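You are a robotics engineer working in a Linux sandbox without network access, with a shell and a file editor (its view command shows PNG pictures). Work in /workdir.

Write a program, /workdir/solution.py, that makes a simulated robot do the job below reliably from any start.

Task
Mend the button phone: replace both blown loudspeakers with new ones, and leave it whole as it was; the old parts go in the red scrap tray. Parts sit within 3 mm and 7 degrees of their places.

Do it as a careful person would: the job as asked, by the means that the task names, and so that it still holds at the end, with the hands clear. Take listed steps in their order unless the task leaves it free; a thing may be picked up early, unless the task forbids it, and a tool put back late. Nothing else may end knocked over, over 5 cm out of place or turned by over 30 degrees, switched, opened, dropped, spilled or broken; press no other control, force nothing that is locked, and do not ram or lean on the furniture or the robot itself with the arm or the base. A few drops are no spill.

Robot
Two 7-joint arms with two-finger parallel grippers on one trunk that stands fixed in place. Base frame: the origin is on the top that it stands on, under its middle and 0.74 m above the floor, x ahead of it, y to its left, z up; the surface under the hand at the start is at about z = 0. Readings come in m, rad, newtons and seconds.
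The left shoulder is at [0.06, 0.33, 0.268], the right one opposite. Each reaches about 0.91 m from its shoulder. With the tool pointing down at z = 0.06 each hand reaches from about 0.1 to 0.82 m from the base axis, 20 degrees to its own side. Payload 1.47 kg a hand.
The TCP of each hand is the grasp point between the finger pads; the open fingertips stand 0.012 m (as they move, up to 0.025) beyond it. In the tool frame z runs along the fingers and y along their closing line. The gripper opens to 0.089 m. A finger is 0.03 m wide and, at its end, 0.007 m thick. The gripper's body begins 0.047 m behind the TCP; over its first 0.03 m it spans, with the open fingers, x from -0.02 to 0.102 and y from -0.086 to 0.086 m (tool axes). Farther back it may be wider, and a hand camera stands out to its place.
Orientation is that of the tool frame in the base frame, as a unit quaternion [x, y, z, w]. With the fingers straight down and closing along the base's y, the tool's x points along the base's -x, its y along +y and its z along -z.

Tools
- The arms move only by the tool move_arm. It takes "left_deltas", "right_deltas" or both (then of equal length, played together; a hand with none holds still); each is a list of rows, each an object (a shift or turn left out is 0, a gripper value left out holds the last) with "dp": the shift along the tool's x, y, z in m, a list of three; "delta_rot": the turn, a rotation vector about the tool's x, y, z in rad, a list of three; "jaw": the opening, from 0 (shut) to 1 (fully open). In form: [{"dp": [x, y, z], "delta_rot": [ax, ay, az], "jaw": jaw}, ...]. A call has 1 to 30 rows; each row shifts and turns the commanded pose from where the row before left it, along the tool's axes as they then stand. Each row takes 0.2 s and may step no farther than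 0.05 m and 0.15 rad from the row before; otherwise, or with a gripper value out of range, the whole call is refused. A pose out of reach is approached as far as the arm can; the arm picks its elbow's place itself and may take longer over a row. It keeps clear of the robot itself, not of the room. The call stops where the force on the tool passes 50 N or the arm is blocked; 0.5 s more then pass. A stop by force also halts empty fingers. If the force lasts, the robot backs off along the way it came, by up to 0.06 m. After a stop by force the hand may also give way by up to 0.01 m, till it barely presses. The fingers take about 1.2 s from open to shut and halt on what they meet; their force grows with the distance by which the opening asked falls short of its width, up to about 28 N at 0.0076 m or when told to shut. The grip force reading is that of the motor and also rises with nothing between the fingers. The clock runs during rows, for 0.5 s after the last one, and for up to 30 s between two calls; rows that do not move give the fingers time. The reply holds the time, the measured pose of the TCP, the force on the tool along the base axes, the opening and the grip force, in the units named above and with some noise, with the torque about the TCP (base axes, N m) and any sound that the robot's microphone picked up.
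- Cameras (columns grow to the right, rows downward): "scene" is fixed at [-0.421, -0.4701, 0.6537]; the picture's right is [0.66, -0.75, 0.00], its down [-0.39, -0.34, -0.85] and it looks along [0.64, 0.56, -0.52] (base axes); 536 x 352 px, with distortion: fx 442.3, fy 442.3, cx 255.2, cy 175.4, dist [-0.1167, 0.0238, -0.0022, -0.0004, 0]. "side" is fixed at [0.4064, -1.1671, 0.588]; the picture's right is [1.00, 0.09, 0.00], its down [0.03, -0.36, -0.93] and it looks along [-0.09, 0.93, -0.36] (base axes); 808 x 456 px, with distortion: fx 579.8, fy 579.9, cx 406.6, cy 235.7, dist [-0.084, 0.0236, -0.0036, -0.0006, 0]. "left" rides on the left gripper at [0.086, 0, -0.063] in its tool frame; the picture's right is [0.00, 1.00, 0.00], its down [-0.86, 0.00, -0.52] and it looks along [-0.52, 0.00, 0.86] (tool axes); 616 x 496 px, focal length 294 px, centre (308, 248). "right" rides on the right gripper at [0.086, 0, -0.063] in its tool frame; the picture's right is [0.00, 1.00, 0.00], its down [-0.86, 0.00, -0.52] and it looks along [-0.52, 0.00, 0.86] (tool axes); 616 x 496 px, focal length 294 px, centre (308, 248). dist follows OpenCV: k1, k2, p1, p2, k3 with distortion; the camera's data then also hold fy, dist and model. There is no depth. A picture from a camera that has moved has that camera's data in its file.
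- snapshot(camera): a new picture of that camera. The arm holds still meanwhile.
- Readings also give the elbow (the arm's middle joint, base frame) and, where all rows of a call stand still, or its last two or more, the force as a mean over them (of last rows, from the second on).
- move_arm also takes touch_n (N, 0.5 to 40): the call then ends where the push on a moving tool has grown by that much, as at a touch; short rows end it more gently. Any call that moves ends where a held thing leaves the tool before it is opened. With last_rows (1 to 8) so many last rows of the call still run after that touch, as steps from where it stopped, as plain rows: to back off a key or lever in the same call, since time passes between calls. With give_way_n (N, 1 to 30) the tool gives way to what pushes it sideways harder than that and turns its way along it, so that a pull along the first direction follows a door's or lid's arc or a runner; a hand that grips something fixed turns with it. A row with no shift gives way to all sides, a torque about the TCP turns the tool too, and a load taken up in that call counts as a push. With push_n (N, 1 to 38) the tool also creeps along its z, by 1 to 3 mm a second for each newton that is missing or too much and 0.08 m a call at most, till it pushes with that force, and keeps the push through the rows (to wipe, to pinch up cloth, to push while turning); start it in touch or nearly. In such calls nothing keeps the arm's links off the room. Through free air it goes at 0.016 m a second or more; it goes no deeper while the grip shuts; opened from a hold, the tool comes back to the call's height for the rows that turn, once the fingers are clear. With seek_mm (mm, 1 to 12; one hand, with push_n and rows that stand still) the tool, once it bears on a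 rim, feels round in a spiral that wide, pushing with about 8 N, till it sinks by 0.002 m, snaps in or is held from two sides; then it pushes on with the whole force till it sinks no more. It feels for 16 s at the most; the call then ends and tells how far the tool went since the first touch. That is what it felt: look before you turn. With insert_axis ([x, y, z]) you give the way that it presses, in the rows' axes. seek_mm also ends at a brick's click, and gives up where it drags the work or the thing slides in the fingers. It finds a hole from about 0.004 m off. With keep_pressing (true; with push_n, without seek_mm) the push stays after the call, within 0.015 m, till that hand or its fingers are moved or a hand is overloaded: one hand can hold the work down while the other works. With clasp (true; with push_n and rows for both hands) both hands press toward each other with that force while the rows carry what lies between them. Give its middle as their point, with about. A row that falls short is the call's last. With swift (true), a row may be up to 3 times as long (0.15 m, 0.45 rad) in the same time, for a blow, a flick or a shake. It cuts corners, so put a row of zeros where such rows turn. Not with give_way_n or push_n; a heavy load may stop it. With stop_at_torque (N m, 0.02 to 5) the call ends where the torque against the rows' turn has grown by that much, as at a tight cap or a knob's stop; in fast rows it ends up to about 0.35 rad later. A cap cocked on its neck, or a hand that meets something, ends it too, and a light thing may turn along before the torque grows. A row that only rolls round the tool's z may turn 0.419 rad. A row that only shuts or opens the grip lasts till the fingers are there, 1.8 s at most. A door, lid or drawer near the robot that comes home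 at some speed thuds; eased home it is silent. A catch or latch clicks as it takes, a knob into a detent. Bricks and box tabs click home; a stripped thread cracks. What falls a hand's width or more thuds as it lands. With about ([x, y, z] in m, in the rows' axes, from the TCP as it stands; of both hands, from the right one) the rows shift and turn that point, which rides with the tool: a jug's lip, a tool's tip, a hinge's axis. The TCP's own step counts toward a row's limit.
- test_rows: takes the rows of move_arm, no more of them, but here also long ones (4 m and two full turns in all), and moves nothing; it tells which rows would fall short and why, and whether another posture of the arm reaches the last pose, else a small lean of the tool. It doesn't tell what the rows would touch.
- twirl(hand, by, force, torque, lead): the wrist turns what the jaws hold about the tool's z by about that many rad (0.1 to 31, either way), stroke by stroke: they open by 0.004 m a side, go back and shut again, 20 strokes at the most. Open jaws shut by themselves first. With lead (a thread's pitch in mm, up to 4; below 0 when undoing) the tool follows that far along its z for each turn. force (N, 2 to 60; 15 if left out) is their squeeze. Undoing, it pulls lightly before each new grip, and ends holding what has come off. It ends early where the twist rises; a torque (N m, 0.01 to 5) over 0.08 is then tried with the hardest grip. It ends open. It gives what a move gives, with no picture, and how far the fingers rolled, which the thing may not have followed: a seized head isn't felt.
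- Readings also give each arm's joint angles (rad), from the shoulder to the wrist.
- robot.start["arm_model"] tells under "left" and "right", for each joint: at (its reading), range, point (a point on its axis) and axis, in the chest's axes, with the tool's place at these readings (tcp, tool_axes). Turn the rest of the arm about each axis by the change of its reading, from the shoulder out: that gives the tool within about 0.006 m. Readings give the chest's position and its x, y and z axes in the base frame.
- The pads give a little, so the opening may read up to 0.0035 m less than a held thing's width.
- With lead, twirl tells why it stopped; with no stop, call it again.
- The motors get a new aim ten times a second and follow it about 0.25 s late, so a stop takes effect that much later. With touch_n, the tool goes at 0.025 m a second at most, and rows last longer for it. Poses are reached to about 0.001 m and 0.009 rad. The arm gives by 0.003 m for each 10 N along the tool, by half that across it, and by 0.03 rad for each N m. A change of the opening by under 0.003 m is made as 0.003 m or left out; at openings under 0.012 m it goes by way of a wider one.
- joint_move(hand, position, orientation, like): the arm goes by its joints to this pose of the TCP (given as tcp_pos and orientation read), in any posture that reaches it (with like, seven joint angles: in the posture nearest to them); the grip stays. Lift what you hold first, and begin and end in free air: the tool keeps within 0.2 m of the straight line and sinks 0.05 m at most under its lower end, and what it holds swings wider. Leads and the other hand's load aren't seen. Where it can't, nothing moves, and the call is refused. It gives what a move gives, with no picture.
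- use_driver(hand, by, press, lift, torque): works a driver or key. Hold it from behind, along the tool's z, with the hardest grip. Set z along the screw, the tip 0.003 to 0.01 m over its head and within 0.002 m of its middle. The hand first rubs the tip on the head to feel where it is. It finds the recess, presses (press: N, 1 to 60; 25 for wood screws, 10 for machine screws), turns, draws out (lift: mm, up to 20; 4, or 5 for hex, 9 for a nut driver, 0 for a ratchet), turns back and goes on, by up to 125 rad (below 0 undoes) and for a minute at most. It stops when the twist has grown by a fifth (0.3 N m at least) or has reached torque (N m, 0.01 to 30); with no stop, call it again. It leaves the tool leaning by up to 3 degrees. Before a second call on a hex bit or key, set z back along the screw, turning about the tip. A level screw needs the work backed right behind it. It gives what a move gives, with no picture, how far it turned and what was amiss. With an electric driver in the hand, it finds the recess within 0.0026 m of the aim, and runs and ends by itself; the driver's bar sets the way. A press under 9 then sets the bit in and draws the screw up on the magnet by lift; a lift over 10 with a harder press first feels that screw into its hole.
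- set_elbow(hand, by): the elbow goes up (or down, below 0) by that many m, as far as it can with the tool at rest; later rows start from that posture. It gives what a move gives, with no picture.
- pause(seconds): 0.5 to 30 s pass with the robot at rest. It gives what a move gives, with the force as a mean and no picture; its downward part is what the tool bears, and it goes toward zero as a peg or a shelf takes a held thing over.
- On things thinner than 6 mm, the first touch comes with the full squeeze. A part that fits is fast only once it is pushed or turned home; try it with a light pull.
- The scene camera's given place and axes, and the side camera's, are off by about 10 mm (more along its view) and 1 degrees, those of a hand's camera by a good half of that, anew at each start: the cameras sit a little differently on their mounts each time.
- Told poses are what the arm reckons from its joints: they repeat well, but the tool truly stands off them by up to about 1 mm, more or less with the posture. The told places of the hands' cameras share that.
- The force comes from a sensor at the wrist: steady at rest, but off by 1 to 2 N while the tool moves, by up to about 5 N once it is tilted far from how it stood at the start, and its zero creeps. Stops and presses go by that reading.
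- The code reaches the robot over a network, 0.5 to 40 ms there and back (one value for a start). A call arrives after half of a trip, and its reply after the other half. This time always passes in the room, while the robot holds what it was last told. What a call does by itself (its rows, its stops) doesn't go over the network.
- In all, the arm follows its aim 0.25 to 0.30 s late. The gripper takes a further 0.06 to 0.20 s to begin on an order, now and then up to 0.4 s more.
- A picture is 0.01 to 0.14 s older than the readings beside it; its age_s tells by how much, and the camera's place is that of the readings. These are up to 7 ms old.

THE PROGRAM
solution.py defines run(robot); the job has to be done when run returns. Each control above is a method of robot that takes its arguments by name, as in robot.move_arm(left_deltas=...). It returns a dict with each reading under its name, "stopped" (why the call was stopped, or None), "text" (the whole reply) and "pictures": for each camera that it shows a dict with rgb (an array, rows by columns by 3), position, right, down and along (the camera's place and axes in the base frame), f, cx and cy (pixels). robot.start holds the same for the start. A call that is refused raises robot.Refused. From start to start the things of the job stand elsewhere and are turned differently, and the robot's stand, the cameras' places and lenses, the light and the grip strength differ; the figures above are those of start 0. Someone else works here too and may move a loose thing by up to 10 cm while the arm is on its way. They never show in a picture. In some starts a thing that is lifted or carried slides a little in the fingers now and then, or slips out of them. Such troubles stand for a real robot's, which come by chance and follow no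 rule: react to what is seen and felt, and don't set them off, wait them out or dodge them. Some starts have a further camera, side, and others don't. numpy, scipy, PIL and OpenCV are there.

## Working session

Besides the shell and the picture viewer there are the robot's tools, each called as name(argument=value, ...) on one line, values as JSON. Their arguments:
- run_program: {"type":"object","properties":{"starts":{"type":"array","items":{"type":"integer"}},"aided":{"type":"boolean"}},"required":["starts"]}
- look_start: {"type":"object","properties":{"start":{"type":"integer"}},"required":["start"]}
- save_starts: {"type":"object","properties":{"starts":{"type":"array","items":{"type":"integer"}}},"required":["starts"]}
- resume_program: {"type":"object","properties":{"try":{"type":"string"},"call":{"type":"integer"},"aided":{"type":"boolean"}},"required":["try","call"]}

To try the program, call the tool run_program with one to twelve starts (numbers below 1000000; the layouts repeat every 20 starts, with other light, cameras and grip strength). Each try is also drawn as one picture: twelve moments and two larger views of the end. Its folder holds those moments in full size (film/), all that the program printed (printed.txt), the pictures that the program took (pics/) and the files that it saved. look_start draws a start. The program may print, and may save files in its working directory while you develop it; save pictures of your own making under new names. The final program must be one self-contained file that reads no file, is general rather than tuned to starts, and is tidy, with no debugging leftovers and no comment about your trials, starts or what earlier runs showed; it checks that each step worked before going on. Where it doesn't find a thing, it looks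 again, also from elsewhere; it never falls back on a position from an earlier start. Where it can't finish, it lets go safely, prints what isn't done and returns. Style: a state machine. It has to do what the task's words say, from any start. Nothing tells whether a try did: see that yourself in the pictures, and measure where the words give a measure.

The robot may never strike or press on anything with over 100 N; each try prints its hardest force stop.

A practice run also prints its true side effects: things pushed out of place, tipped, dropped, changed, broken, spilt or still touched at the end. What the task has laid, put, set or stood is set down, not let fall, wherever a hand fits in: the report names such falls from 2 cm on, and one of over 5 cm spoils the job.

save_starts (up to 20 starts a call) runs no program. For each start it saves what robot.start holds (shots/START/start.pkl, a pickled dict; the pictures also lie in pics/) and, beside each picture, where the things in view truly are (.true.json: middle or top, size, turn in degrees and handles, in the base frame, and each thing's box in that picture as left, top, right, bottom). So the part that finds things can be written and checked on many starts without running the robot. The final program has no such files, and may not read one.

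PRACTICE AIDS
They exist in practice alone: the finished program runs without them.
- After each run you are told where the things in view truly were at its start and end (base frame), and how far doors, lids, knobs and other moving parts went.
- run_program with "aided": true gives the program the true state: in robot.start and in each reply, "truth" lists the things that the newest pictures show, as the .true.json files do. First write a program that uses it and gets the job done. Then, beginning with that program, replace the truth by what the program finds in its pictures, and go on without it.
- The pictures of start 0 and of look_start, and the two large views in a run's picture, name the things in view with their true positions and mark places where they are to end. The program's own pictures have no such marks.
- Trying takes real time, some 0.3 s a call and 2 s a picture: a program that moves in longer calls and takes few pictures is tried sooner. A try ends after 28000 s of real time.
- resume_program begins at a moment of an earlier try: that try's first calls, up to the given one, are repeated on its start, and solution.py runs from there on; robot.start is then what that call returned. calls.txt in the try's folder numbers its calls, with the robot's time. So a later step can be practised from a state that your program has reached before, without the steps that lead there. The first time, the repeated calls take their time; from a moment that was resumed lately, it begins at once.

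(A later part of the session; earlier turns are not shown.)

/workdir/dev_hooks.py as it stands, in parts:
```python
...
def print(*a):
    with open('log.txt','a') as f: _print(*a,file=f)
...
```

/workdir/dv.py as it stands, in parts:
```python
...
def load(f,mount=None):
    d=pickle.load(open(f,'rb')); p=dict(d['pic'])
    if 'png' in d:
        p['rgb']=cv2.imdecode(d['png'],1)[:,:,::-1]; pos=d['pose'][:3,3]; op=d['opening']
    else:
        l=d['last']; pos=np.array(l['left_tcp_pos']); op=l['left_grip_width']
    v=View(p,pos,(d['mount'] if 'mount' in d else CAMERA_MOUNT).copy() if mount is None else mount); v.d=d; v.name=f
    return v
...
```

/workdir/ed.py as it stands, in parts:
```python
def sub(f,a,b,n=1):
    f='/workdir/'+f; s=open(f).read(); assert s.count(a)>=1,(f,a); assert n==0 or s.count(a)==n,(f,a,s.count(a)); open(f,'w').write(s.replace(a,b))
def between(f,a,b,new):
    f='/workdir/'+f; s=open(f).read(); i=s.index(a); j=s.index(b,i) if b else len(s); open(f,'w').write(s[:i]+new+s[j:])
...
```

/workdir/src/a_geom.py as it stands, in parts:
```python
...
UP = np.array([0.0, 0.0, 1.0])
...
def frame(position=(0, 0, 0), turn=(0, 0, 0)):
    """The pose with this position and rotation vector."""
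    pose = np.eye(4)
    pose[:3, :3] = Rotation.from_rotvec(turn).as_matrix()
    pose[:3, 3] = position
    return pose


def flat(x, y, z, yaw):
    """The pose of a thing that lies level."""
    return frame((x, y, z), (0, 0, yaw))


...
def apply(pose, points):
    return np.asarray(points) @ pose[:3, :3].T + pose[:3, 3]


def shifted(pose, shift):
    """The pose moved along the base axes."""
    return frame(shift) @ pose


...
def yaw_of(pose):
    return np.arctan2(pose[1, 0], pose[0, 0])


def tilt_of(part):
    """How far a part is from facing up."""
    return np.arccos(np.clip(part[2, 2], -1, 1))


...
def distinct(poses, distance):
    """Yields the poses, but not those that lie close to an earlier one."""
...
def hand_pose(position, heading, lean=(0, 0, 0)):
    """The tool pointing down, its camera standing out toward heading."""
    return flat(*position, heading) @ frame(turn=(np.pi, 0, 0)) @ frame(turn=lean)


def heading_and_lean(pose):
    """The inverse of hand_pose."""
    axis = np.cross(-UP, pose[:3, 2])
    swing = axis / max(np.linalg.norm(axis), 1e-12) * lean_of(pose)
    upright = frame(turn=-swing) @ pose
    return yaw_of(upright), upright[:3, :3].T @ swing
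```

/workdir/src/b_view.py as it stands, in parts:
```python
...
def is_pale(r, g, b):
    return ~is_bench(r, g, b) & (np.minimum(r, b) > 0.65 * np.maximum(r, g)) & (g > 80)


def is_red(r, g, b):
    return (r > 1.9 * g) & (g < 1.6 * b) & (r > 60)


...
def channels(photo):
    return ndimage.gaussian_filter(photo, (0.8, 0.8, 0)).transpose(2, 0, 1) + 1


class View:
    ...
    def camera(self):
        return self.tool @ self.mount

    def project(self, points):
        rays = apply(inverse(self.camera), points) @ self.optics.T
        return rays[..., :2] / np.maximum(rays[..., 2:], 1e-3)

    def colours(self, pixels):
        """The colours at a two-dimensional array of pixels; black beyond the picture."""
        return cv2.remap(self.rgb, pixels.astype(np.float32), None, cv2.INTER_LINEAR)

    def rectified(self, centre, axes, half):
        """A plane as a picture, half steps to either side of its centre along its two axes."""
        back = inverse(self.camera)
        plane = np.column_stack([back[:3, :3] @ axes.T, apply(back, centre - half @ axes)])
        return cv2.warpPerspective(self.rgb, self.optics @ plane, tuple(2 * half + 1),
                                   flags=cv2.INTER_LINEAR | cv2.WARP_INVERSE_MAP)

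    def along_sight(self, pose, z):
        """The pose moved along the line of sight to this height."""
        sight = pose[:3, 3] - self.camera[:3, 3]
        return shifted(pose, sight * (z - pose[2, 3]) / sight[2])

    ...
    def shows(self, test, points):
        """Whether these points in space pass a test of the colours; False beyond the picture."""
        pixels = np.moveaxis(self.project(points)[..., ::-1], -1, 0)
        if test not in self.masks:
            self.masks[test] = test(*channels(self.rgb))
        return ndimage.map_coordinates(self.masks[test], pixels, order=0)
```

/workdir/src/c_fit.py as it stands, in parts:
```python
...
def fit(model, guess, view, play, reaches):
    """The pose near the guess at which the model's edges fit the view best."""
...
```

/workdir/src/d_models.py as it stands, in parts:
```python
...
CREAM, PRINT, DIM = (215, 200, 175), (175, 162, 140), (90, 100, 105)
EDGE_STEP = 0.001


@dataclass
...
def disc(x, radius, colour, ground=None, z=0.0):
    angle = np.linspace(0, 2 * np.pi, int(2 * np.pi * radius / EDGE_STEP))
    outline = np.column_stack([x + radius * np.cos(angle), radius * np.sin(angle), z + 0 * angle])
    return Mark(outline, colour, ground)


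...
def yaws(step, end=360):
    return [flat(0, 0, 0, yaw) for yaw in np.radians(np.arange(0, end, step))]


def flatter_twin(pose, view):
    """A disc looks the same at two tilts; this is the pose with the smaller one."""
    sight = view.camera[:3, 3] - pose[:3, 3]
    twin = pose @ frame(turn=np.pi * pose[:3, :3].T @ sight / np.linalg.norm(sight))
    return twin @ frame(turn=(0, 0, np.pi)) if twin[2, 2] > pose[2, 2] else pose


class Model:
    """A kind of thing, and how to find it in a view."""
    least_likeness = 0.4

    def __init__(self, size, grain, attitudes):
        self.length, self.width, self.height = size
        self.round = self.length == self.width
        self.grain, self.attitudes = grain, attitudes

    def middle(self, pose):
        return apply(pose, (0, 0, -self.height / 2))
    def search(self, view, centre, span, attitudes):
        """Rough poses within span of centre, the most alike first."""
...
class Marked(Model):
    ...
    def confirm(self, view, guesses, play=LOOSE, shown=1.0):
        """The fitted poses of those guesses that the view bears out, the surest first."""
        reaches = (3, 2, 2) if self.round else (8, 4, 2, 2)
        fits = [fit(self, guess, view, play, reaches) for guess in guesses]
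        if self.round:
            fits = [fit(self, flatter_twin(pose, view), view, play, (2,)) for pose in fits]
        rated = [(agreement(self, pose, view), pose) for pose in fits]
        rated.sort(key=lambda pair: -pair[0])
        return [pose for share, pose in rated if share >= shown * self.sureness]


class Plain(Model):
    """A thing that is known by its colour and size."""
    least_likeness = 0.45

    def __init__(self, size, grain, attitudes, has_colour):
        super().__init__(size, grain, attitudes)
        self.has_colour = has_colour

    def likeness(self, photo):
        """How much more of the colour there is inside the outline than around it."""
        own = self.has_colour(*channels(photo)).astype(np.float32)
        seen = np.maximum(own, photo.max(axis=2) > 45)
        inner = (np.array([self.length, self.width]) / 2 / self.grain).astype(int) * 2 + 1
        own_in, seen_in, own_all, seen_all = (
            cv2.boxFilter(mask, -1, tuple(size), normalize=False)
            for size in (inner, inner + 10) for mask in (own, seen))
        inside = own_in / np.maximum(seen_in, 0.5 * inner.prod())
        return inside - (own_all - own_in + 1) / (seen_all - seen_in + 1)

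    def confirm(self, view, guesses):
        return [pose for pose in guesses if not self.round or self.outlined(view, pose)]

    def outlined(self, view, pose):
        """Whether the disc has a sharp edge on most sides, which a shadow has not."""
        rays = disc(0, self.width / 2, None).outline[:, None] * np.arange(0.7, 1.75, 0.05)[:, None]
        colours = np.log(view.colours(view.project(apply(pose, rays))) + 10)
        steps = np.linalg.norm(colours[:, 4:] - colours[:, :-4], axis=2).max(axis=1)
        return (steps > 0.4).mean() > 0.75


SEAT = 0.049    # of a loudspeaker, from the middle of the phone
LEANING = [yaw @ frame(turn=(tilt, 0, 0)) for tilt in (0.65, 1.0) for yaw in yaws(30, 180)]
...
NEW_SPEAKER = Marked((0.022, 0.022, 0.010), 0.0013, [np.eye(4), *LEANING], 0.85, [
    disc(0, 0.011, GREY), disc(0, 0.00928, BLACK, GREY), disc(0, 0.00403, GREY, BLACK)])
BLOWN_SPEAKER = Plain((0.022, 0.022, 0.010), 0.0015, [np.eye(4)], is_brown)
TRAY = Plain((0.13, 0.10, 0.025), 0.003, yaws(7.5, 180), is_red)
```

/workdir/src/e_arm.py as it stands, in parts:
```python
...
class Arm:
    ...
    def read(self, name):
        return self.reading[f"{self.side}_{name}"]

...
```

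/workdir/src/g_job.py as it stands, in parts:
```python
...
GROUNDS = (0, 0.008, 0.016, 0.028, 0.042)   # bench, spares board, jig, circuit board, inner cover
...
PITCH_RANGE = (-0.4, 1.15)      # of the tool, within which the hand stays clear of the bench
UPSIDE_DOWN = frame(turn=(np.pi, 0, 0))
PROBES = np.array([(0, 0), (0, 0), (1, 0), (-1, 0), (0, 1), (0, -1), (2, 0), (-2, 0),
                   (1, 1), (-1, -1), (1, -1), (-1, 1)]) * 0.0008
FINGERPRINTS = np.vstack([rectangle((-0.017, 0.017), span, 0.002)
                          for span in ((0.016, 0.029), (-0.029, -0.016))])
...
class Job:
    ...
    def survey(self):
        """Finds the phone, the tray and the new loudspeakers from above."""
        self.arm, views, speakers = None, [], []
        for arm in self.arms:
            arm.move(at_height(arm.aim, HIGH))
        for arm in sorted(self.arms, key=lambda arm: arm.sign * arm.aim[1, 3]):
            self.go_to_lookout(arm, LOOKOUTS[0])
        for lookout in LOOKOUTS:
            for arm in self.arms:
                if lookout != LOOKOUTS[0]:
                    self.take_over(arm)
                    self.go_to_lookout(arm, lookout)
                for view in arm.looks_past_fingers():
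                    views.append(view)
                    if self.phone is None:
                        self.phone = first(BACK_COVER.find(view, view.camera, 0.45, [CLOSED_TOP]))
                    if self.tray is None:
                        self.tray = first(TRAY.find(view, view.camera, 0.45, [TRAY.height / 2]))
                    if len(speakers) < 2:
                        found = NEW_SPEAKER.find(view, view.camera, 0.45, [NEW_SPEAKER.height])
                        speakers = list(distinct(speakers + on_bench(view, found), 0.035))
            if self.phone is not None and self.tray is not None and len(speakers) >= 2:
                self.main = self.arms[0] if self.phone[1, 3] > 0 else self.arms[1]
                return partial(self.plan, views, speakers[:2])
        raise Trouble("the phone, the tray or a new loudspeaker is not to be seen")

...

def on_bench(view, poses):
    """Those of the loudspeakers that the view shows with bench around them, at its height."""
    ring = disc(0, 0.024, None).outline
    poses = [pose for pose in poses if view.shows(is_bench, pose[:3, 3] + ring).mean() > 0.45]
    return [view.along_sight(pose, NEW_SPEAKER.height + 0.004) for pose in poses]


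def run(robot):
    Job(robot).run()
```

View /workdir/tmp/a.png

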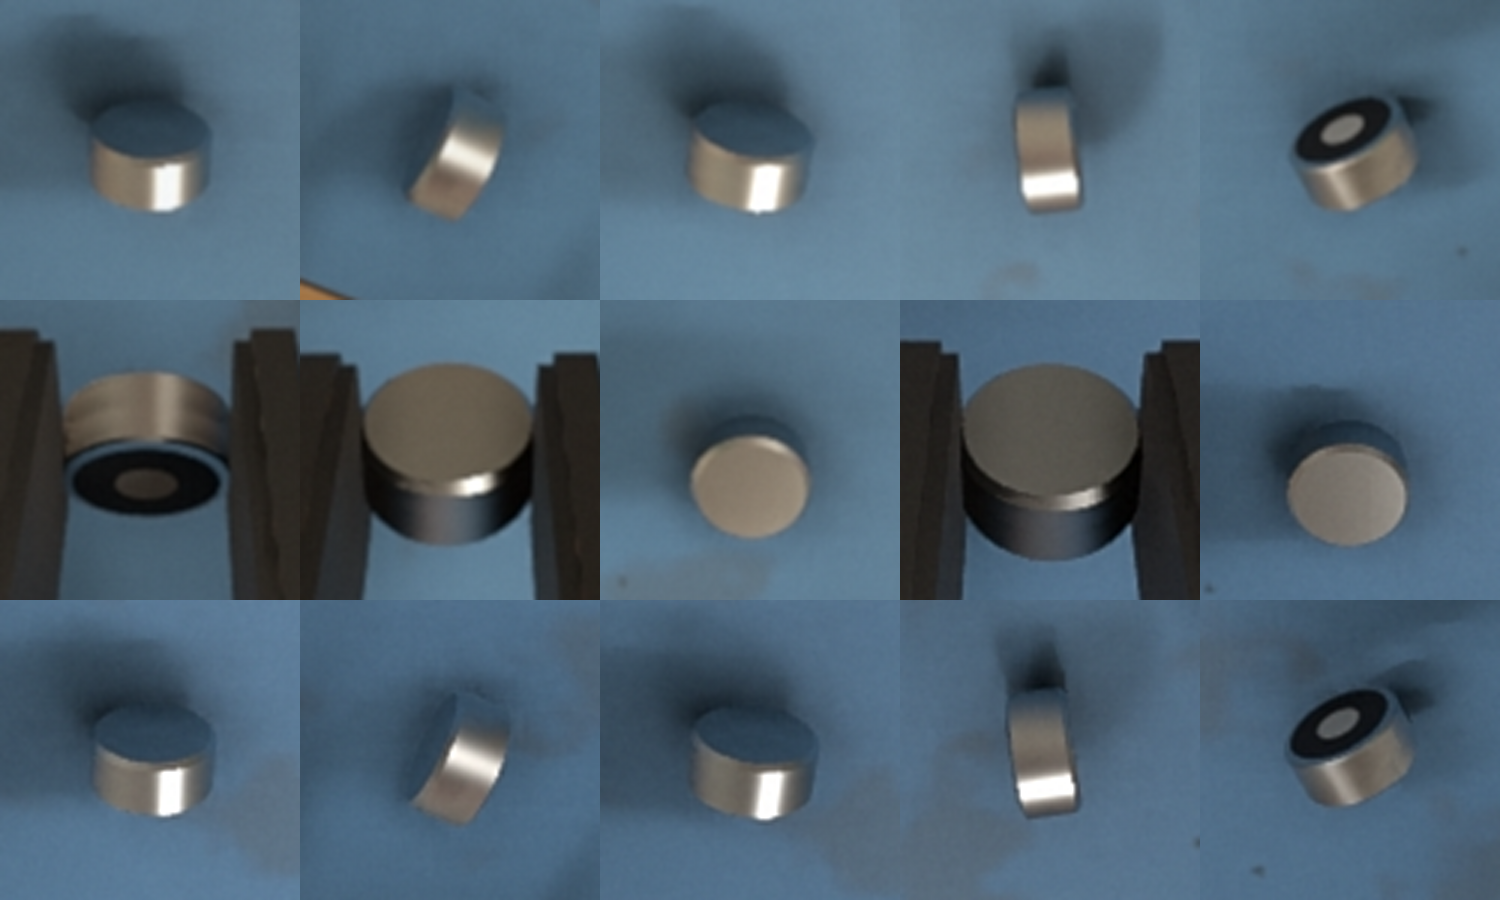

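```bash
cd /workdir && cp -r src old/src_022 && cat > tmp/t1.py <<'E'
exec(open('/workdir/dv.py').read())
np.set_printoptions(suppress=True,precision=2,linewidth=200)
def is_metal(r,g,b): return is_pale(r,g,b)&(b<1.1*r)
WALL=Plain((0.021,0.010,0.019),0.001,yaws(10,180),is_metal)
BACK=Plain((0.022,0.022,0.010),0.0015,[np.eye(4)],is_metal)
files=sorted(f for r in ('019_start13','020_start*','021_start*','022_start*') for f in glob.glob(f'runs/{r}/v*.pkl'))
for f in files:
    v=load(f); d=v.d
    if d['in_hand'] is not None or d['part']!='new loudspeaker': continue
    T=[t for t in d['truth'] or [] if t['name']=='new loudspeaker' and t['tilt']>60]
    if not T and not f.endswith('v020.pkl'): continue
    c=np.array(T[0]['centre']) if T else d['ppose'][:3,3]
    if f[5:8]=='019' and int(f[-7:-4])%3: continue
    out=[]
    for M in (WALL,BACK):
        fs=M.search(v,np.append(c[:2],M.height),.13,M.attitudes); fs.sort(key=lambda p:-p[0])
        ds=list(distinct([p for _,p in fs],.015)); sc={id(p):s for s,p in fs}
        out.append([(round(float(sc[id(p)]),2),*np.round((p[:2,3]-c[:2])*1e3).astype(int).tolist(),round(np.degrees(yaw_of(p))),'o' if M.round and M.outlined(v,p) else '') for p in ds[:2]])
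    print(f[5:-4],round(v.tool[2,3],2),round(np.degrees(heading_and_lean(v.tool)[0])),(T[0]['yaw']%180,T[0]['tilt']) if T else None,*out)
E
python tmp/t1.py
```

```text
019_start13/v024 0.09 -90 (160.0, 90) [(0.75, -80, 16, 0, ''), (0.69, -57, 66, 80, '')] [(0.77, -84, 27, 0, 'o'), (0.57, -102, 75, 0, 'o')]
019_start13/v027 0.35 180 (160.0, 90) [(0.69, -87, 30, 0, ''), (0.63, -61, 66, 90, '')] [(0.78, -88, 28, 0, ''), (0.57, -68, 63, 0, '')]
019_start13/v030 0.35 180 (160.0, 90) [(0.64, -77, 30, 90, ''), (0.58, 2, -2, 160, '')] [(0.89, -87, 30, 0, 'o'), (0.64, -69, 69, 0, '')]
019_start13/v033 0.35 180 (160.0, 90) [(0.69, -85, 38, 0, ''), (0.66, -1, -1, 170, '')] [(0.84, -87, 30, 0, 'o'), (0.53, -69, 63, 0, '')]
019_start13/v036 0.33 165 (160.0, 90) [(0.74, -95, 31, 90, ''), (0.61, -1, -1, 160, '')] [(0.89, -90, 30, 0, 'o'), (0.61, -64, 69, 0, '')]
019_start13/v039 0.35 180 (160.0, 90) [(0.67, -77, 32, 90, ''), (0.6, 1, -1, 170, '')] [(0.93, -87, 32, 0, 'o'), (0.6, -69, 66, 0, '')]
019_start13/v042 0.35 180 (160.0, 90) [(0.73, -95, 30, 90, ''), (0.62, -113, 63, 0, '')] [(0.88, -90, 30, 0, 'o'), (0.64, -66, 69, 0, '')]
019_start13/v045 0.2 -165 (160.0, 90) [(0.7, -89, 24, 0, ''), (0.67, -65, 64, 0, '')] [(0.92, -88, 28, 0, 'o'), (0.59, -64, 72, 0, 'o')]
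019_start13/v048 0.35 180 (160.0, 90) [(0.68, -87, 20, 0, ''), (0.59, -65, 63, 0, '')] [(0.97, -88, 28, 0, 'o'), (0.61, -62, 72, 0, '')]
019_start13/v051 0.35 180 (160.0, 90) [(0.72, -95, 32, 90, ''), (0.63, -60, 67, 90, '')] [(0.94, -90, 32, 0, 'o'), (0.69, -66, 68, 0, '')]
019_start13/v054 0.09 -135 (160.0, 90) [(0.72, -86, 18, 0, ''), (0.72, 21, 118, 0, '')] [(0.83, -87, 28, 0, 'o'), (0.73, -62, 78, 0, 'o')]
019_start13/v057 0.35 -180 (160.0, 90) [(0.69, -87, 31, 0, ''), (0.56, -60, 66, 90, '')] [(0.76, -88, 28, 0, ''), (0.55, -68, 63, 0, '')]
019_start13/v060 0.35 -180 (160.0, 90) [(0.65, -77, 29, 90, ''), (0.62, 1, -1, 170, '')] [(0.88, -87, 30, 0, 'o'), (0.58, -69, 68, 0, '')]
019_start13/v063 0.35 -180 (160.0, 90) [(0.68, -85, 38, 0, ''), (0.56, -2, -1, 0, '')] [(0.84, -87, 30, 0, 'o'), (0.57, -69, 63, 0, '')]
019_start13/v066 0.33 -60 (160.0, 90) [(0.66, -82, 22, 0, ''), (0.65, -122, -44, 0, '')] [(0.94, -86, 30, 0, 'o'), (0.61, -68, 70, 0, 'o')]
019_start13/v069 0.35 -180 (160.0, 90) [(0.67, -91, 33, 90, ''), (0.64, 1, 0, 170, '')] [(0.89, -87, 33, 0, 'o'), (0.66, -69, 66, 0, '')]
019_start13/v072 0.35 180 (160.0, 90) [(0.72, -95, 30, 90, ''), (0.62, -6, 0, 0, '')] [(0.94, -90, 30, 0, 'o'), (0.64, -66, 68, 0, '')]
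019_start13/v075 0.2 -30 (160.0, 90) [(0.67, -84, 28, 90, ''), (0.65, -119, -42, 0, '')] [(0.95, -84, 30, 0, 'o'), (0.64, -70, 70, 0, 'o')]
019_start13/v078 0.35 180 (160.0, 90) [(0.66, -87, 20, 0, ''), (0.63, -113, 63, 0, '')] [(0.93, -88, 28, 0, 'o'), (0.6, -94, 72, 0, '')]
019_start13/v081 0.35 -180 (160.0, 90) [(0.72, -94, 32, 90, ''), (0.61, 0, -1, 160, '')] [(0.94, -88, 32, 0, 'o'), (0.64, -66, 68, 0, '')]
019_start13/v084 0.09 -120 (160.0, 90) [(0.83, -119, -50, 90, ''), (0.72, -84, 16, 0, '')] [(0.74, -86, 27, 0, 'o'), (0.72, -66, 78, 0, 'o')]
019_start13/v087 0.35 -180 (160.0, 90) [(0.71, -87, 31, 0, ''), (0.63, -61, 66, 90, '')] [(0.78, -88, 28, 0, ''), (0.58, -68, 62, 0, '')]
019_start13/v090 0.09 105 (179.0, 90) [(0.74, -90, 35, 0, ''), (0.62, -70, -11, 90, '')] [(0.94, -94, 27, 0, 'o'), (0.74, -78, -18, 0, 'o')]
019_start13/v093 0.35 180 (179.0, 90) [(0.7, -96, 26, 0, ''), (0.63, -110, -35, 50, '')] [(0.87, -98, 22, 0, 'o'), (0.67, -124, -9, 0, '')]
019_start13/v096 0.2 75 (179.0, 90) [(0.72, -90, 34, 0, ''), (0.69, -126, -8, 90, '')] [(0.79, -94, 25, 0, 'o'), (0.74, -126, -11, 0, '')]
019_start13/v099 0.35 180 (179.0, 90) [(0.83, -96, 14, 0, ''), (0.77, -122, -4, 0, '')] [(0.56, -98, 25, 0, ''), (0.55, -75, -3, 0, '')]
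019_start13/v102 0.33 105 (179.0, 90) [(0.82, -96, 33, 0, ''), (0.62, -125, -9, 0, '')] [(0.65, -123, -8, 0, ''), (0.58, -77, -9, 0, '')]
019_start13/v105 0.09 45 (179.0, 90) [(0.74, 26, -86, 90, ''), (0.71, -81, 34, 0, '')] [(1.0, -90, 25, 0, 'o'), (0.76, 18, -94, 0, 'o')]
019_start13/v108 0.35 -180 (179.0, 90) [(0.73, -90, 21, 90, ''), (0.65, -70, -11, 90, '')] [(0.95, -96, 22, 0, 'o'), (0.67, -123, -11, 0, '')]
020_start11/v020 0.09 -115 None [(0.61, 102, 69, 70, ''), (0.5, -1, -5, 90, '')] [(0.46, -74, 27, 0, 'o')]
020_start11/v033 0.09 -137 (179.0, 90) [(0.73, 22, -88, 0, ''), (0.71, -4, 1, 0, '')] [(0.71, -23, -88, 0, ''), (0.64, 30, -90, 0, '')]
020_start11/v034 0.09 -91 (179.0, 90) [(0.8, -7, -58, 90, ''), (0.66, -31, -91, 90, '')] [(0.71, -28, -92, 0, ''), (0.5, 24, -83, 0, '')]
020_start11/v035 0.09 -46 (179.0, 90) [(0.75, -1, -55, 90, ''), (0.7, -2, 2, 0, '')] [(0.98, 0, -55, 0, 'o'), (0.71, 17, -94, 0, 'o')]
020_start11/v036 0.09 0 (179.0, 90) [(0.73, -32, -90, 90, ''), (0.73, 7, -43, 0, '')] [(0.99, 2, -52, 0, 'o'), (0.84, -34, -98, 0, 'o')]
020_start11/v037 0.09 46 (179.0, 90) [(0.79, 4, -37, 0, ''), (0.73, 0, 0, 10, '')] [(0.84, 0, -49, 0, 'o'), (0.74, -33, -105, 0, '')]
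020_start16/v012 0.09 178 (124.0, 90) [(0.68, 2, 1, 130, ''), (0.51, -64, 89, 90, '')] [(0.53, -57, 100, 0, ''), (0.46, 3, 0, 0, '')]
020_start16/v013 0.09 -136 (124.0, 90) [(0.74, -3, -1, 30, ''), (0.62, 94, 80, 0, '')] [(0.53, -57, 100, 0, ''), (0.51, 2, 3, 0, '')]
020_start16/v014 0.09 -90 (124.0, 90) [(0.72, 0, -1, 110, ''), (0.53, 101, 75, 10, '')] []
020_start16/v015 0.09 -45 (124.0, 90) [(0.7, 1, 1, 130, '')] []
020_start16/v016 0.09 1 (124.0, 90) [(0.69, -116, -57, 120, ''), (0.61, 0, -2, 120, '')] []
021_start0/v020 0.09 -44 None [(0.67, -111, 34, 0, ''), (0.67, -4, 73, 130, '')] [(0.8, -9, 81, 0, 'o'), (0.62, 3, -12, 0, 'o')]
021_start0/v041 0.09 -154 (1.0, 90) [(0.84, -2, 0, 0, ''), (0.57, 99, 42, 80, '')] []
021_start0/v042 0.09 -85 (1.0, 90) [(0.76, 3, 0, 170, '')] []
021_start0/v043 0.09 -16 (1.0, 90) [(0.85, 4, 0, 0, ''), (0.62, 112, 21, 90, '')] []
021_start0/v044 0.09 53 (1.0, 90) [(0.77, 4, 0, 20, ''), (0.49, -40, -119, 0, '')] [(0.57, 0, -3, 0, 'o')]
021_start0/v045 0.09 122 (1.0, 90) [(0.71, -1, -1, 0, ''), (0.5, 92, -42, 90, '')] [(0.52, 2, -3, 0, '')]
021_start11/v018 0.09 -157 (178.0, 90) [(0.73, -1, 1, 170, ''), (0.45, 59, -48, 70, '')] []
021_start11/v019 0.09 -88 (178.0, 90) [(0.72, 2, 2, 170, ''), (0.65, 126, 4, 140, '')] [(0.49, -81, 6, 0, 'o')]
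022_start0/v014 0.09 -90 (179.0, 90) [(0.78, 2, 1, 170, '')] [(0.54, -43, -66, 0, 'o')]
022_start0/v015 0.09 -152 (179.0, 90) [(0.77, -3, 0, 0, ''), (0.59, -46, -61, 150, '')] []
022_start0/v016 0.09 -83 (179.0, 90) [(0.8, 2, 1, 170, ''), (0.5, -40, -69, 0, '')] [(0.62, -43, -66, 0, 'o')]
022_start0/v017 0.09 -9 (179.0, 90) [(0.83, 4, 0, 0, ''), (0.68, 111, 55, 80, '')] [(0.52, -43, -64, 0, 'o')]
022_start0/v018 0.09 66 (179.0, 90) [(0.74, 2, 0, 10, ''), (0.5, -36, -52, 130, '')] [(0.56, -43, -63, 0, 'o'), (0.52, -2, -2, 0, 'o')]
022_start0/v020 0.09 -90 None [(0.73, -118, 25, 0, ''), (0.69, 0, -1, 70, '')] [(0.74, 0, 5, 0, 'o'), (0.46, -11, 72, 0, 'o')]
022_start11/v014 0.09 -90 (179.0, 90) [(0.71, -111, -57, 160, ''), (0.69, 2, 2, 170, '')] [(0.56, -52, 57, 0, 'o')]
022_start11/v015 0.09 -154 (179.0, 90) [(0.71, -3, 1, 0, ''), (0.54, -53, 51, 140, '')] []
022_start11/v016 0.09 -85 (179.0, 90) [(0.8, -109, -58, 170, ''), (0.7, 2, 2, 170, '')] [(0.55, -52, 58, 0, 'o')]
022_start11/v017 0.09 -11 (179.0, 90) [(0.75, 2, 1, 0, ''), (0.69, 106, 20, 70, '')] [(0.54, 100, -18, 0, ''), (0.47, 90, -54, 0, '')]
022_start11/v018 0.09 64 (179.0, 90) [(0.65, 3, 3, 30, ''), (0.48, -48, 64, 20, '')] [(0.56, -52, 58, 0, 'o'), (0.46, 2, 0, 0, 'o')]
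022_start11/v020 0.09 -90 None [(0.66, 1, -1, 110, ''), (0.46, -68, -7, 150, '')] [(0.68, 0, 5, 0, 'o'), (0.52, -77, -5, 0, 'o')]
```

```bash
cd /workdir && cat > tmp/t2.py <<'E'
exec(open('/workdir/dv.py').read())
import time
np.set_printoptions(suppress=True,precision=2,linewidth=200)
def is_metal(r,g,b): return is_pale(r,g,b)&(b<1.15*r)
wall=np.vstack([disc(0,.011,None,z=-z).outline[1:] for z in np.arange(.0005,.01,.001)])
back=np.vstack([disc(0,r,None,z=-.01).outline[1:] for r in np.arange(.0005,.011,.001)])
SKIN=np.vstack([wall,back]); NORM=np.vstack([wall*(1,1,0)/.011,0*back-UP])
REST=[frame(turn=(np.pi,0,0))]+[y@frame((.005,0,.011),(0,np.pi/2,0)) for y in yaws(10,180)]
def tumbled(view,near,span):
    grain=.001; half=np.full(2,int(span/grain)+15); centre=np.append(near[:2,3],.015)
    blobs,n=ndimage.label(is_metal(*channels(view.rectified(centre,np.eye(3)[:2]*grain,half))))
    out=[]
    for label,area in enumerate(np.bincount(blobs.ravel())):
        if not 90<area<500: continue
        spot=centre+np.append((np.argwhere(blobs==label).mean(0)-half)[::-1]*grain,0)
        sight=view.camera[:3,3]-spot; sight/=np.linalg.norm(sight)
        r=[]
        for att in REST:
            P,N=apply(att,SKIN),NORM@att[:3,:3].T
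            facing=N@sight
            w=np.where((facing>0)&(2*facing*N[:,2]>sight[2]+UPW),facing/sight[2],0)
            g=w@P/w.sum(); shift=spot+sight*(g[2]-spot[2])/sight[2]-g
            common=w@view.shows(is_metal,(P+shift)[None])[0]
            r.append((common/(w.sum()+area-common),shifted(att,shift),area,w.sum()))
        s,p,a,ws=max(r,key=lambda x:x[0])
        ring=view.shows(is_bench,p[:3,3]+disc(0,.024,None).outline).mean()
        if p[:3,2]@sight<0: p=p@frame((0,0,-.01),(np.pi,0,0))
        dark=np.median(view.colours(view.project(apply(p,disc(0,.0066,None).outline))[None]).max(2))/np.median(view.colours(view.project(spot+disc(0,.003,None).outline)[None]).max(2))
        out.append((s,p,a,ws,ring,dark))
    return sorted(out,key=lambda x:-x[0])
UPW=float(os.environ.get('UPW',0))
if __name__=='__main__':
  files=sorted(f for r in ('019_start13','020_start*','021_start*','022_start*') for f in glob.glob(f'runs/{r}/v*.pkl'))
  for f in files:
    v=load(f); d=v.d
    if d['in_hand'] is not None or d['part']!='new loudspeaker': continue
    T=[t for t in d['truth'] or [] if t['name']=='new loudspeaker' and t['tilt']>60]
    if not T and not f.endswith('v020.pkl'): continue
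    c=np.array(T[0]['centre']) if T else d['ppose'][:3,3]
    if f[5:8]=='019' and int(f[-7:-4])%6: continue
    o=[(round(float(s),2),*np.round((apply(p,(0,0,-.005))[:2]-c[:2])*1e3).astype(int).tolist(),round(np.degrees(np.arctan2(p[1,2],p[0,2]))+90)%180 if abs(p[2,2])<.5 else 'down',int(a),int(ws),round(float(ring),1),round(float(dark),2)) for s,p,a,ws,ring,dark in tumbled(v,frame(c),.13)[:2]]
    print(f[5:-4],round(v.tool[2,3],2),round(np.degrees(heading_and_lean(v.tool)[0])),round(T[0]['yaw']%180) if T else None,*o)
E
python tmp/t2.py
```

```text
019_start13/v024 0.09 -90 160 (0.83, -1, 0, 160, 173, 154, 1.0, 0.73) (0.66, -85, 24, 'down', 354, 362, 0.8, 1.11)
019_start13/v030 0.35 180 160 (0.99, -5, 40, 'down', 219, 363, 1.0, 0.54) (0.81, -2, 0, 160, 167, 154, 1.0, 0.69)
019_start13/v036 0.33 165 160 (0.85, -3, 0, 160, 159, 155, 1.0, 0.53) (0.74, -90, 31, 'down', 487, 363, 0.7, 0.9)
019_start13/v042 0.35 180 160 (0.83, -2, -1, 150, 139, 154, 1.0, 0.56) (0.51, -84, 97, 140, 129, 154, 0.0, 1.0)
019_start13/v048 0.35 180 160 (0.81, -2, -1, 160, 152, 153, 1.0, 0.66) (0.55, -6, 35, 100, 100, 159, 1.0, 1.31)
019_start13/v054 0.09 -135 160 (0.88, 0, -1, 160, 178, 158, 1.0, 0.74) (0.73, -88, 26, 'down', 372, 362, 0.8, 0.83)
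019_start13/v060 0.35 -180 160 (0.96, -5, 40, 'down', 234, 363, 1.0, 0.48) (0.82, -2, -1, 160, 163, 154, 1.0, 0.62)
019_start13/v066 0.33 -60 160 (0.8, -1, -1, 170, 158, 154, 1.0, 0.6) (0.58, -4, 39, 'down', 141, 363, 1.0, 0.8)
019_start13/v072 0.35 180 160 (0.79, -3, 0, 160, 164, 154, 1.0, 0.57) (0.5, -6, 40, 'down', 114, 363, 1.0, 0.44)
019_start13/v078 0.35 180 160 (0.77, -2, -1, 160, 147, 153, 1.0, 0.62) (0.14, -63, 107, 120, 103, 164, 0.4, 1.02)
019_start13/v084 0.09 -120 160 (0.84, 0, -1, 160, 174, 154, 1.0, 0.7) (0.64, -87, 24, 'down', 334, 362, 0.8, 0.93)
019_start13/v090 0.09 105 179 (0.87, 1, 0, 0, 157, 154, 1.0, 0.8) (0.75, -94, 27, 'down', 472, 363, 0.7, 1.0)
019_start13/v096 0.2 75 179 (0.86, 0, 1, 0, 160, 153, 1.0, 0.69) (0.71, -93, 28, 'down', 392, 363, 0.7, 0.81)
019_start13/v102 0.33 105 179 (0.82, -1, 0, 10, 156, 153, 1.0, 0.67) (0.68, -113, -136, 130, 104, 158, 0.0, 1.03)
019_start13/v108 0.35 -180 179 (0.83, 68, 141, 'down', 296, 363, 0.3, 1.04) (0.74, -1, -2, 0, 159, 153, 1.0, 0.66)
020_start11/v020 0.09 -115 None (0.53, -127, 70, 80, 239, 198, 0.2, 0.13) (0.5, -73, 27, 'down', 164, 362, 1.0, 0.39)
020_start11/v033 0.09 -137 179 (0.86, -1, 0, 0, 181, 163, 1.0, 0.58)
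020_start11/v034 0.09 -91 179 (0.84, -1, 0, 0, 174, 153, 1.0, 0.39) (0.72, -7, -56, 90, 182, 154, 0.6, 0.87)
020_start11/v035 0.09 -46 179 (0.8, -2, 1, 0, 190, 164, 1.0, 0.47) (0.76, 0, -54, 'down', 448, 363, 0.7, 1.23)
020_start11/v036 0.09 0 179 (0.77, -2, 1, 170, 184, 173, 1.0, 0.75) (0.77, 1, -52, 'down', 430, 363, 0.7, 0.93)
020_start11/v037 0.09 46 179 (0.75, -1, 0, 0, 177, 162, 1.0, 0.22) (0.67, 0, -46, 'down', 306, 363, 0.8, 1.08)
020_start16/v012 0.09 178 124 (0.83, 0, 1, 130, 177, 163, 1.0, 0.2)
020_start16/v013 0.09 -136 124 (0.82, -1, 2, 120, 170, 154, 1.0, 0.18) (0.49, 105, 92, 'down', 319, 362, 0.5, 1.0)
020_start16/v014 0.09 -90 124 (0.84, -2, 3, 130, 168, 168, 1.0, 0.26) (0.41, -58, 121, 80, 417, 240, 0.1, 0.23)
020_start16/v015 0.09 -45 124 (0.78, -1, 2, 130, 172, 175, 1.0, 0.84) (0.71, 114, 93, 'down', 301, 362, 0.4, 0.99)
020_start16/v016 0.09 1 124 (0.81, -1, 2, 120, 152, 160, 1.0, 0.42) (0.52, -144, -61, 'down', 95, 363, 0.7, 1.02)
021_start0/v020 0.09 -44 None (0.89, -10, 81, 'down', 408, 362, 0.7, 0.55) (0.75, -124, 46, 'down', 424, 362, 0.6, 1.6)
021_start0/v041 0.09 -154 1 (0.8, 1, 0, 0, 209, 172, 1.0, 0.59) (0.03, 32, -79, 140, 153, 192, 1.0, 0.99)
021_start0/v042 0.09 -85 1 (0.71, 2, -1, 0, 217, 153, 1.0, 0.65) (0.6, -145, 34, 'down', 374, 362, 0.4, 1.08)
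021_start0/v043 0.09 -16 1 (0.8, 2, 0, 0, 212, 172, 1.0, 0.65) (0.62, -148, 45, 'down', 352, 362, 0.4, 1.04)
021_start0/v044 0.09 53 1 (0.92, -150, 56, 'down', 143, 363, 0.5, 0.53) (0.75, 2, 1, 0, 212, 161, 1.0, 0.31)
021_start0/v045 0.09 122 1 (0.77, 2, 1, 0, 196, 159, 1.0, 0.28) (0.03, 36, -24, 120, 390, 197, 1.0, 0.97)
021_start11/v018 0.09 -157 178 (0.83, 1, 0, 170, 189, 170, 1.0, 0.67) (0.79, 138, -3, 150, 125, 230, 0.0, 0.65)
021_start11/v019 0.09 -88 178 (0.78, 1, 0, 0, 192, 153, 1.0, 0.71) (0.61, -135, 47, 100, 199, 217, 0.4, 0.24)
022_start0/v014 0.09 -90 179 (0.71, 1, -1, 0, 213, 153, 1.0, 0.57) (0.62, -144, 109, 'down', 386, 362, 0.1, 1.21)
022_start0/v015 0.09 -152 179 (0.77, 1, 0, 0, 212, 171, 1.0, 0.54) (0.38, -45, -64, 'down', 98, 363, 1.0, 0.26)
022_start0/v016 0.09 -83 179 (0.71, 1, -1, 0, 213, 153, 1.0, 0.58) (0.59, -138, 94, 100, 211, 238, 0.0, 0.28)
022_start0/v017 0.09 -9 179 (0.77, 1, 0, 0, 218, 172, 1.0, 0.66) (0.55, -148, 104, 'down', 347, 362, 0.0, 1.07)
022_start0/v018 0.09 66 179 (0.77, 1, 1, 0, 202, 156, 1.0, 0.22) (0.57, -43, -63, 'down', 197, 363, 0.9, 0.6)
022_start0/v020 0.09 -90 None (0.99, 1, 4, 'down', 362, 362, 1.0, 1.0) (0.66, -126, 35, 'down', 355, 362, 0.7, 1.04)
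022_start11/v014 0.09 -90 179 (0.8, 1, 0, 0, 188, 153, 1.0, 0.69) (0.67, -53, 58, 'down', 192, 362, 0.9, 0.4)
022_start11/v015 0.09 -154 179 (0.83, 1, 1, 0, 186, 171, 1.0, 0.67)
022_start11/v016 0.09 -85 179 (0.77, 1, 1, 0, 187, 153, 1.0, 0.74) (0.62, -53, 58, 'down', 191, 362, 0.9, 0.4)
022_start11/v017 0.09 -11 179 (0.81, 0, 1, 0, 195, 174, 1.0, 0.78) (0.53, -122, 98, 170, 306, 270, 0.0, 0.22)
022_start11/v018 0.09 64 179 (0.83, 1, 2, 0, 169, 156, 1.0, 0.2) (0.61, -113, -75, 150, 140, 161, 0.3, 0.31)
022_start11/v020 0.09 -90 None (1.0, 1, 6, 'down', 330, 362, 1.0, 0.99) (0.77, -138, 54, 10, 130, 193, 0.5, 0.28)
```

```bash
cd /workdir && python - <<'E'
s=open('tmp/t2.py').read()
s=s.replace("common=w@view.shows(is_metal,(P+shift)[None])[0]","Q=P+shift; Q=Q+np.outer((centre[2]-Q[:,2])/sight[2],sight); common=w@(ndimage.map_coordinates(blobs,((Q-centre)[:,:2]/grain+half).T[::-1],order=0)==label)")
s=s.replace("out.append((s,p,a,ws,ring,dark))","R=view.colours(view.project(apply(p,disc(0,.0066,None).outline))[None]).max(2); B=np.median(view.colours(view.project(spot+disc(0,.03,None).outline)[None]).max(2)); out.append((s,p,np.median(R),100*np.median(R)/B,ring,view.shows(is_bench,apply(p,disc(0,.0066,None).outline)).mean()))")
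s=s.replace("tumbled(v,frame(c),.13)[:2]]","[x for x in tumbled(v,frame(c),.13) if x[0]>.55 and x[4]>.45][:2]]")
open('tmp/t2.py','w').write(s)
E
UPW=-0.1 python tmp/t2.py
```

```text
019_start13/v024 0.09 -90 160 (0.87, -1, 0, 160, 77, 70, 1.0, 1.0) (0.68, -85, 24, 'down', 137, 140, 0.8, 0.0)
019_start13/v030 0.35 180 160 (0.84, -2, 0, 160, 104, 81, 1.0, 0.39)
019_start13/v036 0.33 165 160 (0.85, -2, 0, 160, 100, 74, 1.0, 0.56) (0.73, -90, 31, 'down', 115, 100, 0.7, 0.0)
019_start13/v042 0.35 180 160 (0.79, -3, 0, 170, 89, 77, 1.0, 0.34)
019_start13/v048 0.35 180 160 (0.84, -3, -1, 160, 80, 63, 1.0, 0.98)
019_start13/v054 0.09 -135 160 (0.89, 0, -1, 160, 90, 84, 1.0, 1.0) (0.72, -88, 26, 'down', 102, 88, 0.8, 0.0)
019_start13/v060 0.35 -180 160 (0.84, -2, -1, 160, 111, 86, 1.0, 0.49)
019_start13/v066 0.33 -60 160 (0.81, 0, 0, 160, 84, 65, 1.0, 0.68)
019_start13/v072 0.35 180 160 (0.83, -3, 0, 160, 103, 80, 1.0, 0.49)
019_start13/v078 0.35 180 160 (0.84, -3, -1, 160, 72, 62, 1.0, 0.85)
019_start13/v084 0.09 -120 160 (0.85, -1, -1, 160, 93, 81, 1.0, 1.0) (0.68, -87, 24, 'down', 113, 95, 0.8, 0.0)
019_start13/v090 0.09 105 179 (0.89, 1, 0, 0, 94, 68, 1.0, 1.0) (0.77, -94, 27, 'down', 186, 136, 0.7, 0.0)
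019_start13/v096 0.2 75 179 (0.91, 0, 0, 0, 85, 68, 1.0, 1.0) (0.69, -93, 28, 'down', 99, 94, 0.7, 0.0)
019_start13/v102 0.33 105 179 (0.83, -1, 0, 0, 86, 67, 1.0, 0.95) (0.63, -97, 33, 0, 101, 85, 0.8, 0.8)
019_start13/v108 0.35 -180 179 (0.85, -1, -2, 170, 100, 65, 1.0, 0.83) (0.73, -97, 23, 'down', 165, 100, 0.7, 0.0)
020_start11/v020 0.09 -115 None
020_start11/v033 0.09 -137 179 (0.88, 0, 0, 0, 64, 58, 1.0, 1.0)
020_start11/v034 0.09 -91 179 (0.81, -7, -56, 90, 85, 80, 0.6, 0.0) (0.8, -1, 0, 0, 65, 59, 1.0, 1.0)
020_start11/v035 0.09 -46 179 (0.86, -2, 0, 10, 69, 57, 1.0, 1.0) (0.77, 0, -54, 'down', 254, 221, 0.7, 0.0)
020_start11/v036 0.09 0 179 (0.84, -2, 1, 0, 65, 56, 1.0, 1.0) (0.79, 1, -52, 'down', 158, 137, 0.7, 0.0)
020_start11/v037 0.09 46 179 (0.83, -1, 0, 0, 20, 20, 1.0, 0.0) (0.68, 0, -46, 'down', 166, 210, 0.8, 0.0)
020_start16/v012 0.09 178 124 (0.88, 0, 1, 120, 21, 19, 1.0, 0.0)
020_start16/v013 0.09 -136 124 (0.85, 0, 1, 130, 20, 19, 1.0, 0.0)
020_start16/v014 0.09 -90 124 (0.89, -1, 3, 120, 24, 26, 1.0, 0.0)
020_start16/v015 0.09 -45 124 (0.82, -1, 2, 130, 80, 83, 1.0, 0.17)
020_start16/v016 0.09 1 124 (0.85, -1, 1, 120, 61, 71, 1.0, 0.71)
021_start0/v020 0.09 -44 None (0.89, -10, 81, 'down', 93, 59, 0.7, 0.0) (0.74, -124, 46, 'down', 144, 163, 0.6, 0.0)
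021_start0/v041 0.09 -154 1 (0.83, 1, 0, 0, 85, 65, 1.0, 0.95)
021_start0/v042 0.09 -85 1 (0.76, 2, -1, 0, 89, 57, 1.0, 1.0)
021_start0/v043 0.09 -16 1 (0.83, 1, 0, 170, 94, 59, 1.0, 0.59)
021_start0/v044 0.09 53 1 (0.81, 2, 1, 0, 38, 24, 1.0, 0.24) (0.63, -130, 39, 110, 27, 30, 0.6, 0.22)
021_start0/v045 0.09 122 1 (0.81, 2, 1, 0, 35, 22, 1.0, 0.12)
021_start11/v018 0.09 -157 178 (0.88, 1, 0, 170, 76, 65, 1.0, 1.0)
021_start11/v019 0.09 -88 178 (0.82, 0, 0, 0, 70, 65, 1.0, 1.0)
022_start0/v014 0.09 -90 179 (0.77, 1, -1, 0, 73, 52, 1.0, 1.0)
022_start0/v015 0.09 -152 179 (0.81, 1, 0, 0, 74, 57, 1.0, 1.0)
022_start0/v016 0.09 -83 179 (0.75, 1, -1, 0, 83, 54, 1.0, 1.0)
022_start0/v017 0.09 -9 179 (0.85, 1, 0, 0, 90, 59, 1.0, 0.83)
022_start0/v018 0.09 66 179 (0.81, 1, 1, 0, 27, 19, 1.0, 0.0)
022_start0/v020 0.09 -90 None (0.9, 1, 4, 'down', 136, 97, 1.0, 0.0) (0.66, -126, 35, 'down', 168, 138, 0.7, 0.0)
022_start11/v014 0.09 -90 179 (0.84, 1, 0, 0, 81, 56, 1.0, 1.0)
022_start11/v015 0.09 -154 179 (0.87, 1, 1, 0, 83, 67, 1.0, 1.0)
022_start11/v016 0.09 -85 179 (0.84, 0, 1, 0, 81, 60, 1.0, 1.0)
022_start11/v017 0.09 -11 179 (0.9, 0, 1, 0, 89, 66, 1.0, 0.93)
022_start11/v018 0.09 64 179 (0.89, 0, 2, 0, 21, 17, 1.0, 0.0)
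022_start11/v020 0.09 -90 None (0.82, 1, 6, 'down', 121, 86, 1.0, 0.0)
```

```bash
cd /workdir && cat ed.py && python - <<'E'
from ed import *
sub(B,'''def is_red(r, g, b):''','''def is_metal(r, g, b):
    return is_pale(r, g, b) & (b < 1.15 * r)


def is_red(r, g, b):''')
between(D,'def flatter_twin','class Model:','''def likelier_twin(pose, view, guess):
    """A disc looks the same at two tilts; this is the flatter pose, unless the guess is steep."""
    sight = view.camera[:3, 3] - pose[:3, 3]
    twin = pose @ frame(turn=np.pi * pose[:3, :3].T @ sight / np.linalg.norm(sight))
    facing = guess[:3, 2] if tilt_of(guess) > STEEP else UP
    return max(pose, twin @ frame(turn=(0, 0, np.pi)), key=lambda pose: pose[:3, 2] @ facing)


''')
sub(D,"EDGE_STEP = 0.001\n","EDGE_STEP = 0.001\nSTEEP = 1.2     # a loudspeaker that is tilted more than this lies on its edge or its face\n")
sub(D,'''            fits = [fit(self, flatter_twin(pose, view), view, play, (2,)) for pose in fits]
''','''            fits = [fit(self, likelier_twin(pose, view, guess), view, play, (2,))
                    for pose, guess in zip(fits, guesses)]
''')
sub(D,"np.arange(0.7, 1.75, 0.05)","np.arange(0.3, 1.75, 0.05)")
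sub(D,'''SEAT = 0.049 ''','''class Shiny:
    """A metal can on its edge or its face.  It is pale where it does not mirror the bench."""
    GRAIN, LEVEL = 0.001, 0.015     # of the plane on which pale patches are compared

    def __init__(self, radius, height):
        self.radius, self.height = radius, height
        wall = np.vstack([disc(0, radius, None, z=-depth).outline[1:]
                          for depth in np.arange(self.GRAIN / 2, height, self.GRAIN)])
        back = np.vstack([disc(0, ring, None, z=-height).outline[1:]
                          for ring in np.arange(self.GRAIN / 2, radius, self.GRAIN)])
        self.points = np.vstack([wall, back])
        self.normals = np.vstack([wall * (1, 1, 0) / radius, 0 * back - UP])
        on_edge = frame((height / 2, 0, radius), (0, np.pi / 2, 0))
        self.attitudes = [UPSIDE_DOWN] + [yaw @ on_edge for yaw in yaws(10, 180)]

    def find(self, view, near, span):
        """The poses at which the view shows such a can on the bench within span of near."""
        centre, half = np.append(near[:2, 3], self.LEVEL), np.full(2, int(span / self.GRAIN))
        photo = view.rectified(centre, np.eye(3)[:2] * self.GRAIN, half)
        patches = ndimage.label(is_metal(*channels(photo)))[0].T
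        areas, found = np.bincount(patches.ravel()), []
        for label in np.flatnonzero((areas > 90) & (areas < 500)):
            patch = patches == label
            middle = np.argwhere(patch).mean(axis=0)
            spot = centre + np.append(middle - half, 0) * self.GRAIN
            overlap, pose = max((self.match(attitude, view, spot, patch, middle)
                                 for attitude in self.attitudes), key=lambda pair: pair[0])
            if overlap > 0.68 and amid_bench(view, pose):
                found.append(pose if pose[2, 2] < -0.5 else self.with_front(view, pose))
        return found

    def match(self, attitude, view, spot, patch, middle):
        """How well a can in this attitude explains a pale patch at a spot, and its pose then."""
        sight = view.camera[:3, 3] - spot
        sight /= np.linalg.norm(sight)
        points, normals = apply(attitude, self.points), self.normals @ attitude[:3, :3].T
        facing = normals @ sight
        pale = (facing > 0) & (2 * facing * normals[:, 2] > sight[2] - 0.1)
        areas, points = facing[pale] / sight[2], points[pale]
        seen_at = points + np.outer(self.LEVEL - points[:, 2], sight / sight[2])
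        seen_middle = np.average(seen_at, axis=0, weights=areas)
        cells = middle + (seen_at - seen_middle)[:, :2] / self.GRAIN
        common = areas @ ndimage.map_coordinates(patch, cells.T, order=0)
        return common / (areas.sum() + patch.sum() - common), shifted(attitude, spot - seen_middle)

    def with_front(self, view, pose):
        """The pose of a can on its edge, turned so that its dark face is where the view has it."""
        def brightness(points):
            return np.median(view.colours(view.project(points[None])).max(axis=2))

        half_turn = frame((0, 0, -self.height)) @ UPSIDE_DOWN
        if pose[:3, 2] @ (view.camera - pose)[:3, 3] < 0:
            pose = pose @ half_turn
        face = brightness(apply(pose, disc(0, 0.6 * self.radius, None).outline))
        bench = brightness(pose[:3, 3] + disc(0, 0.03, None).outline)
        return pose if face < 0.4 * bench else pose @ half_turn


def amid_bench(view, pose):
    """Whether the view shows bench around a loudspeaker."""
    return view.shows(is_bench, pose[:3, 3] + disc(0, 0.024, None).outline).mean() > 0.45


SEAT = 0.049 ''')
sub(D,"BLOWN_SPEAKER =","TUMBLED_SPEAKER = Shiny(0.011, 0.010)\nBLOWN_SPEAKER =")
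sub(D,"least_likeness = 0.45","least_likeness = 0.4" ) if False else None
sub(G,"UPSIDE_DOWN = frame(turn=(np.pi, 0, 0))\n","")
sub(A,'''def flat(x, y, z, yaw):''','''UPSIDE_DOWN = frame(turn=(np.pi, 0, 0))


def flat(x, y, z, yaw):''')
sub(A,"@ frame(turn=(np.pi, 0, 0)) @ frame(turn=lean)","@ UPSIDE_DOWN @ frame(turn=lean)")
between(G,'def on_bench','def run(robot)','')
sub(G,'''                        found = NEW_SPEAKER.find(view, view.camera, 0.45, [NEW_SPEAKER.height])
                        speakers = list(distinct(speakers + on_bench(view, found), 0.035))
''','''                        speakers = list(distinct(speakers + spare_speakers(view), 0.035))
''')
sub(G,'def run(robot)','''def spare_speakers(view):
    """The new loudspeakers that a view from high above shows on the bench or the spares board."""
    poses = NEW_SPEAKER.find(view, view.camera, 0.45, [NEW_SPEAKER.height])
    return [view.along_sight(pose, NEW_SPEAKER.height + GROUNDS[1] / 2)
            for pose in poses if amid_bench(view, pose)]


def run(robot)''')
E
```

```text
def sub(f,a,b,n=1):
    f='/workdir/'+f; s=open(f).read(); assert s.count(a)>=1,(f,a); assert n==0 or s.count(a)==n,(f,a,s.count(a)); open(f,'w').write(s.replace(a,b))
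def between(f,a,b,new):
    f='/workdir/'+f; s=open(f).read(); i=s.index(a); j=s.index(b,i) if b else len(s); open(f,'w').write(s[:i]+new+s[j:])
A,B,C,D,E,F,G=('src/'+n for n in 'a_geom.py b_view.py c_fit.py d_models.py e_arm.py f_bench.py g_job.py'.split())
```

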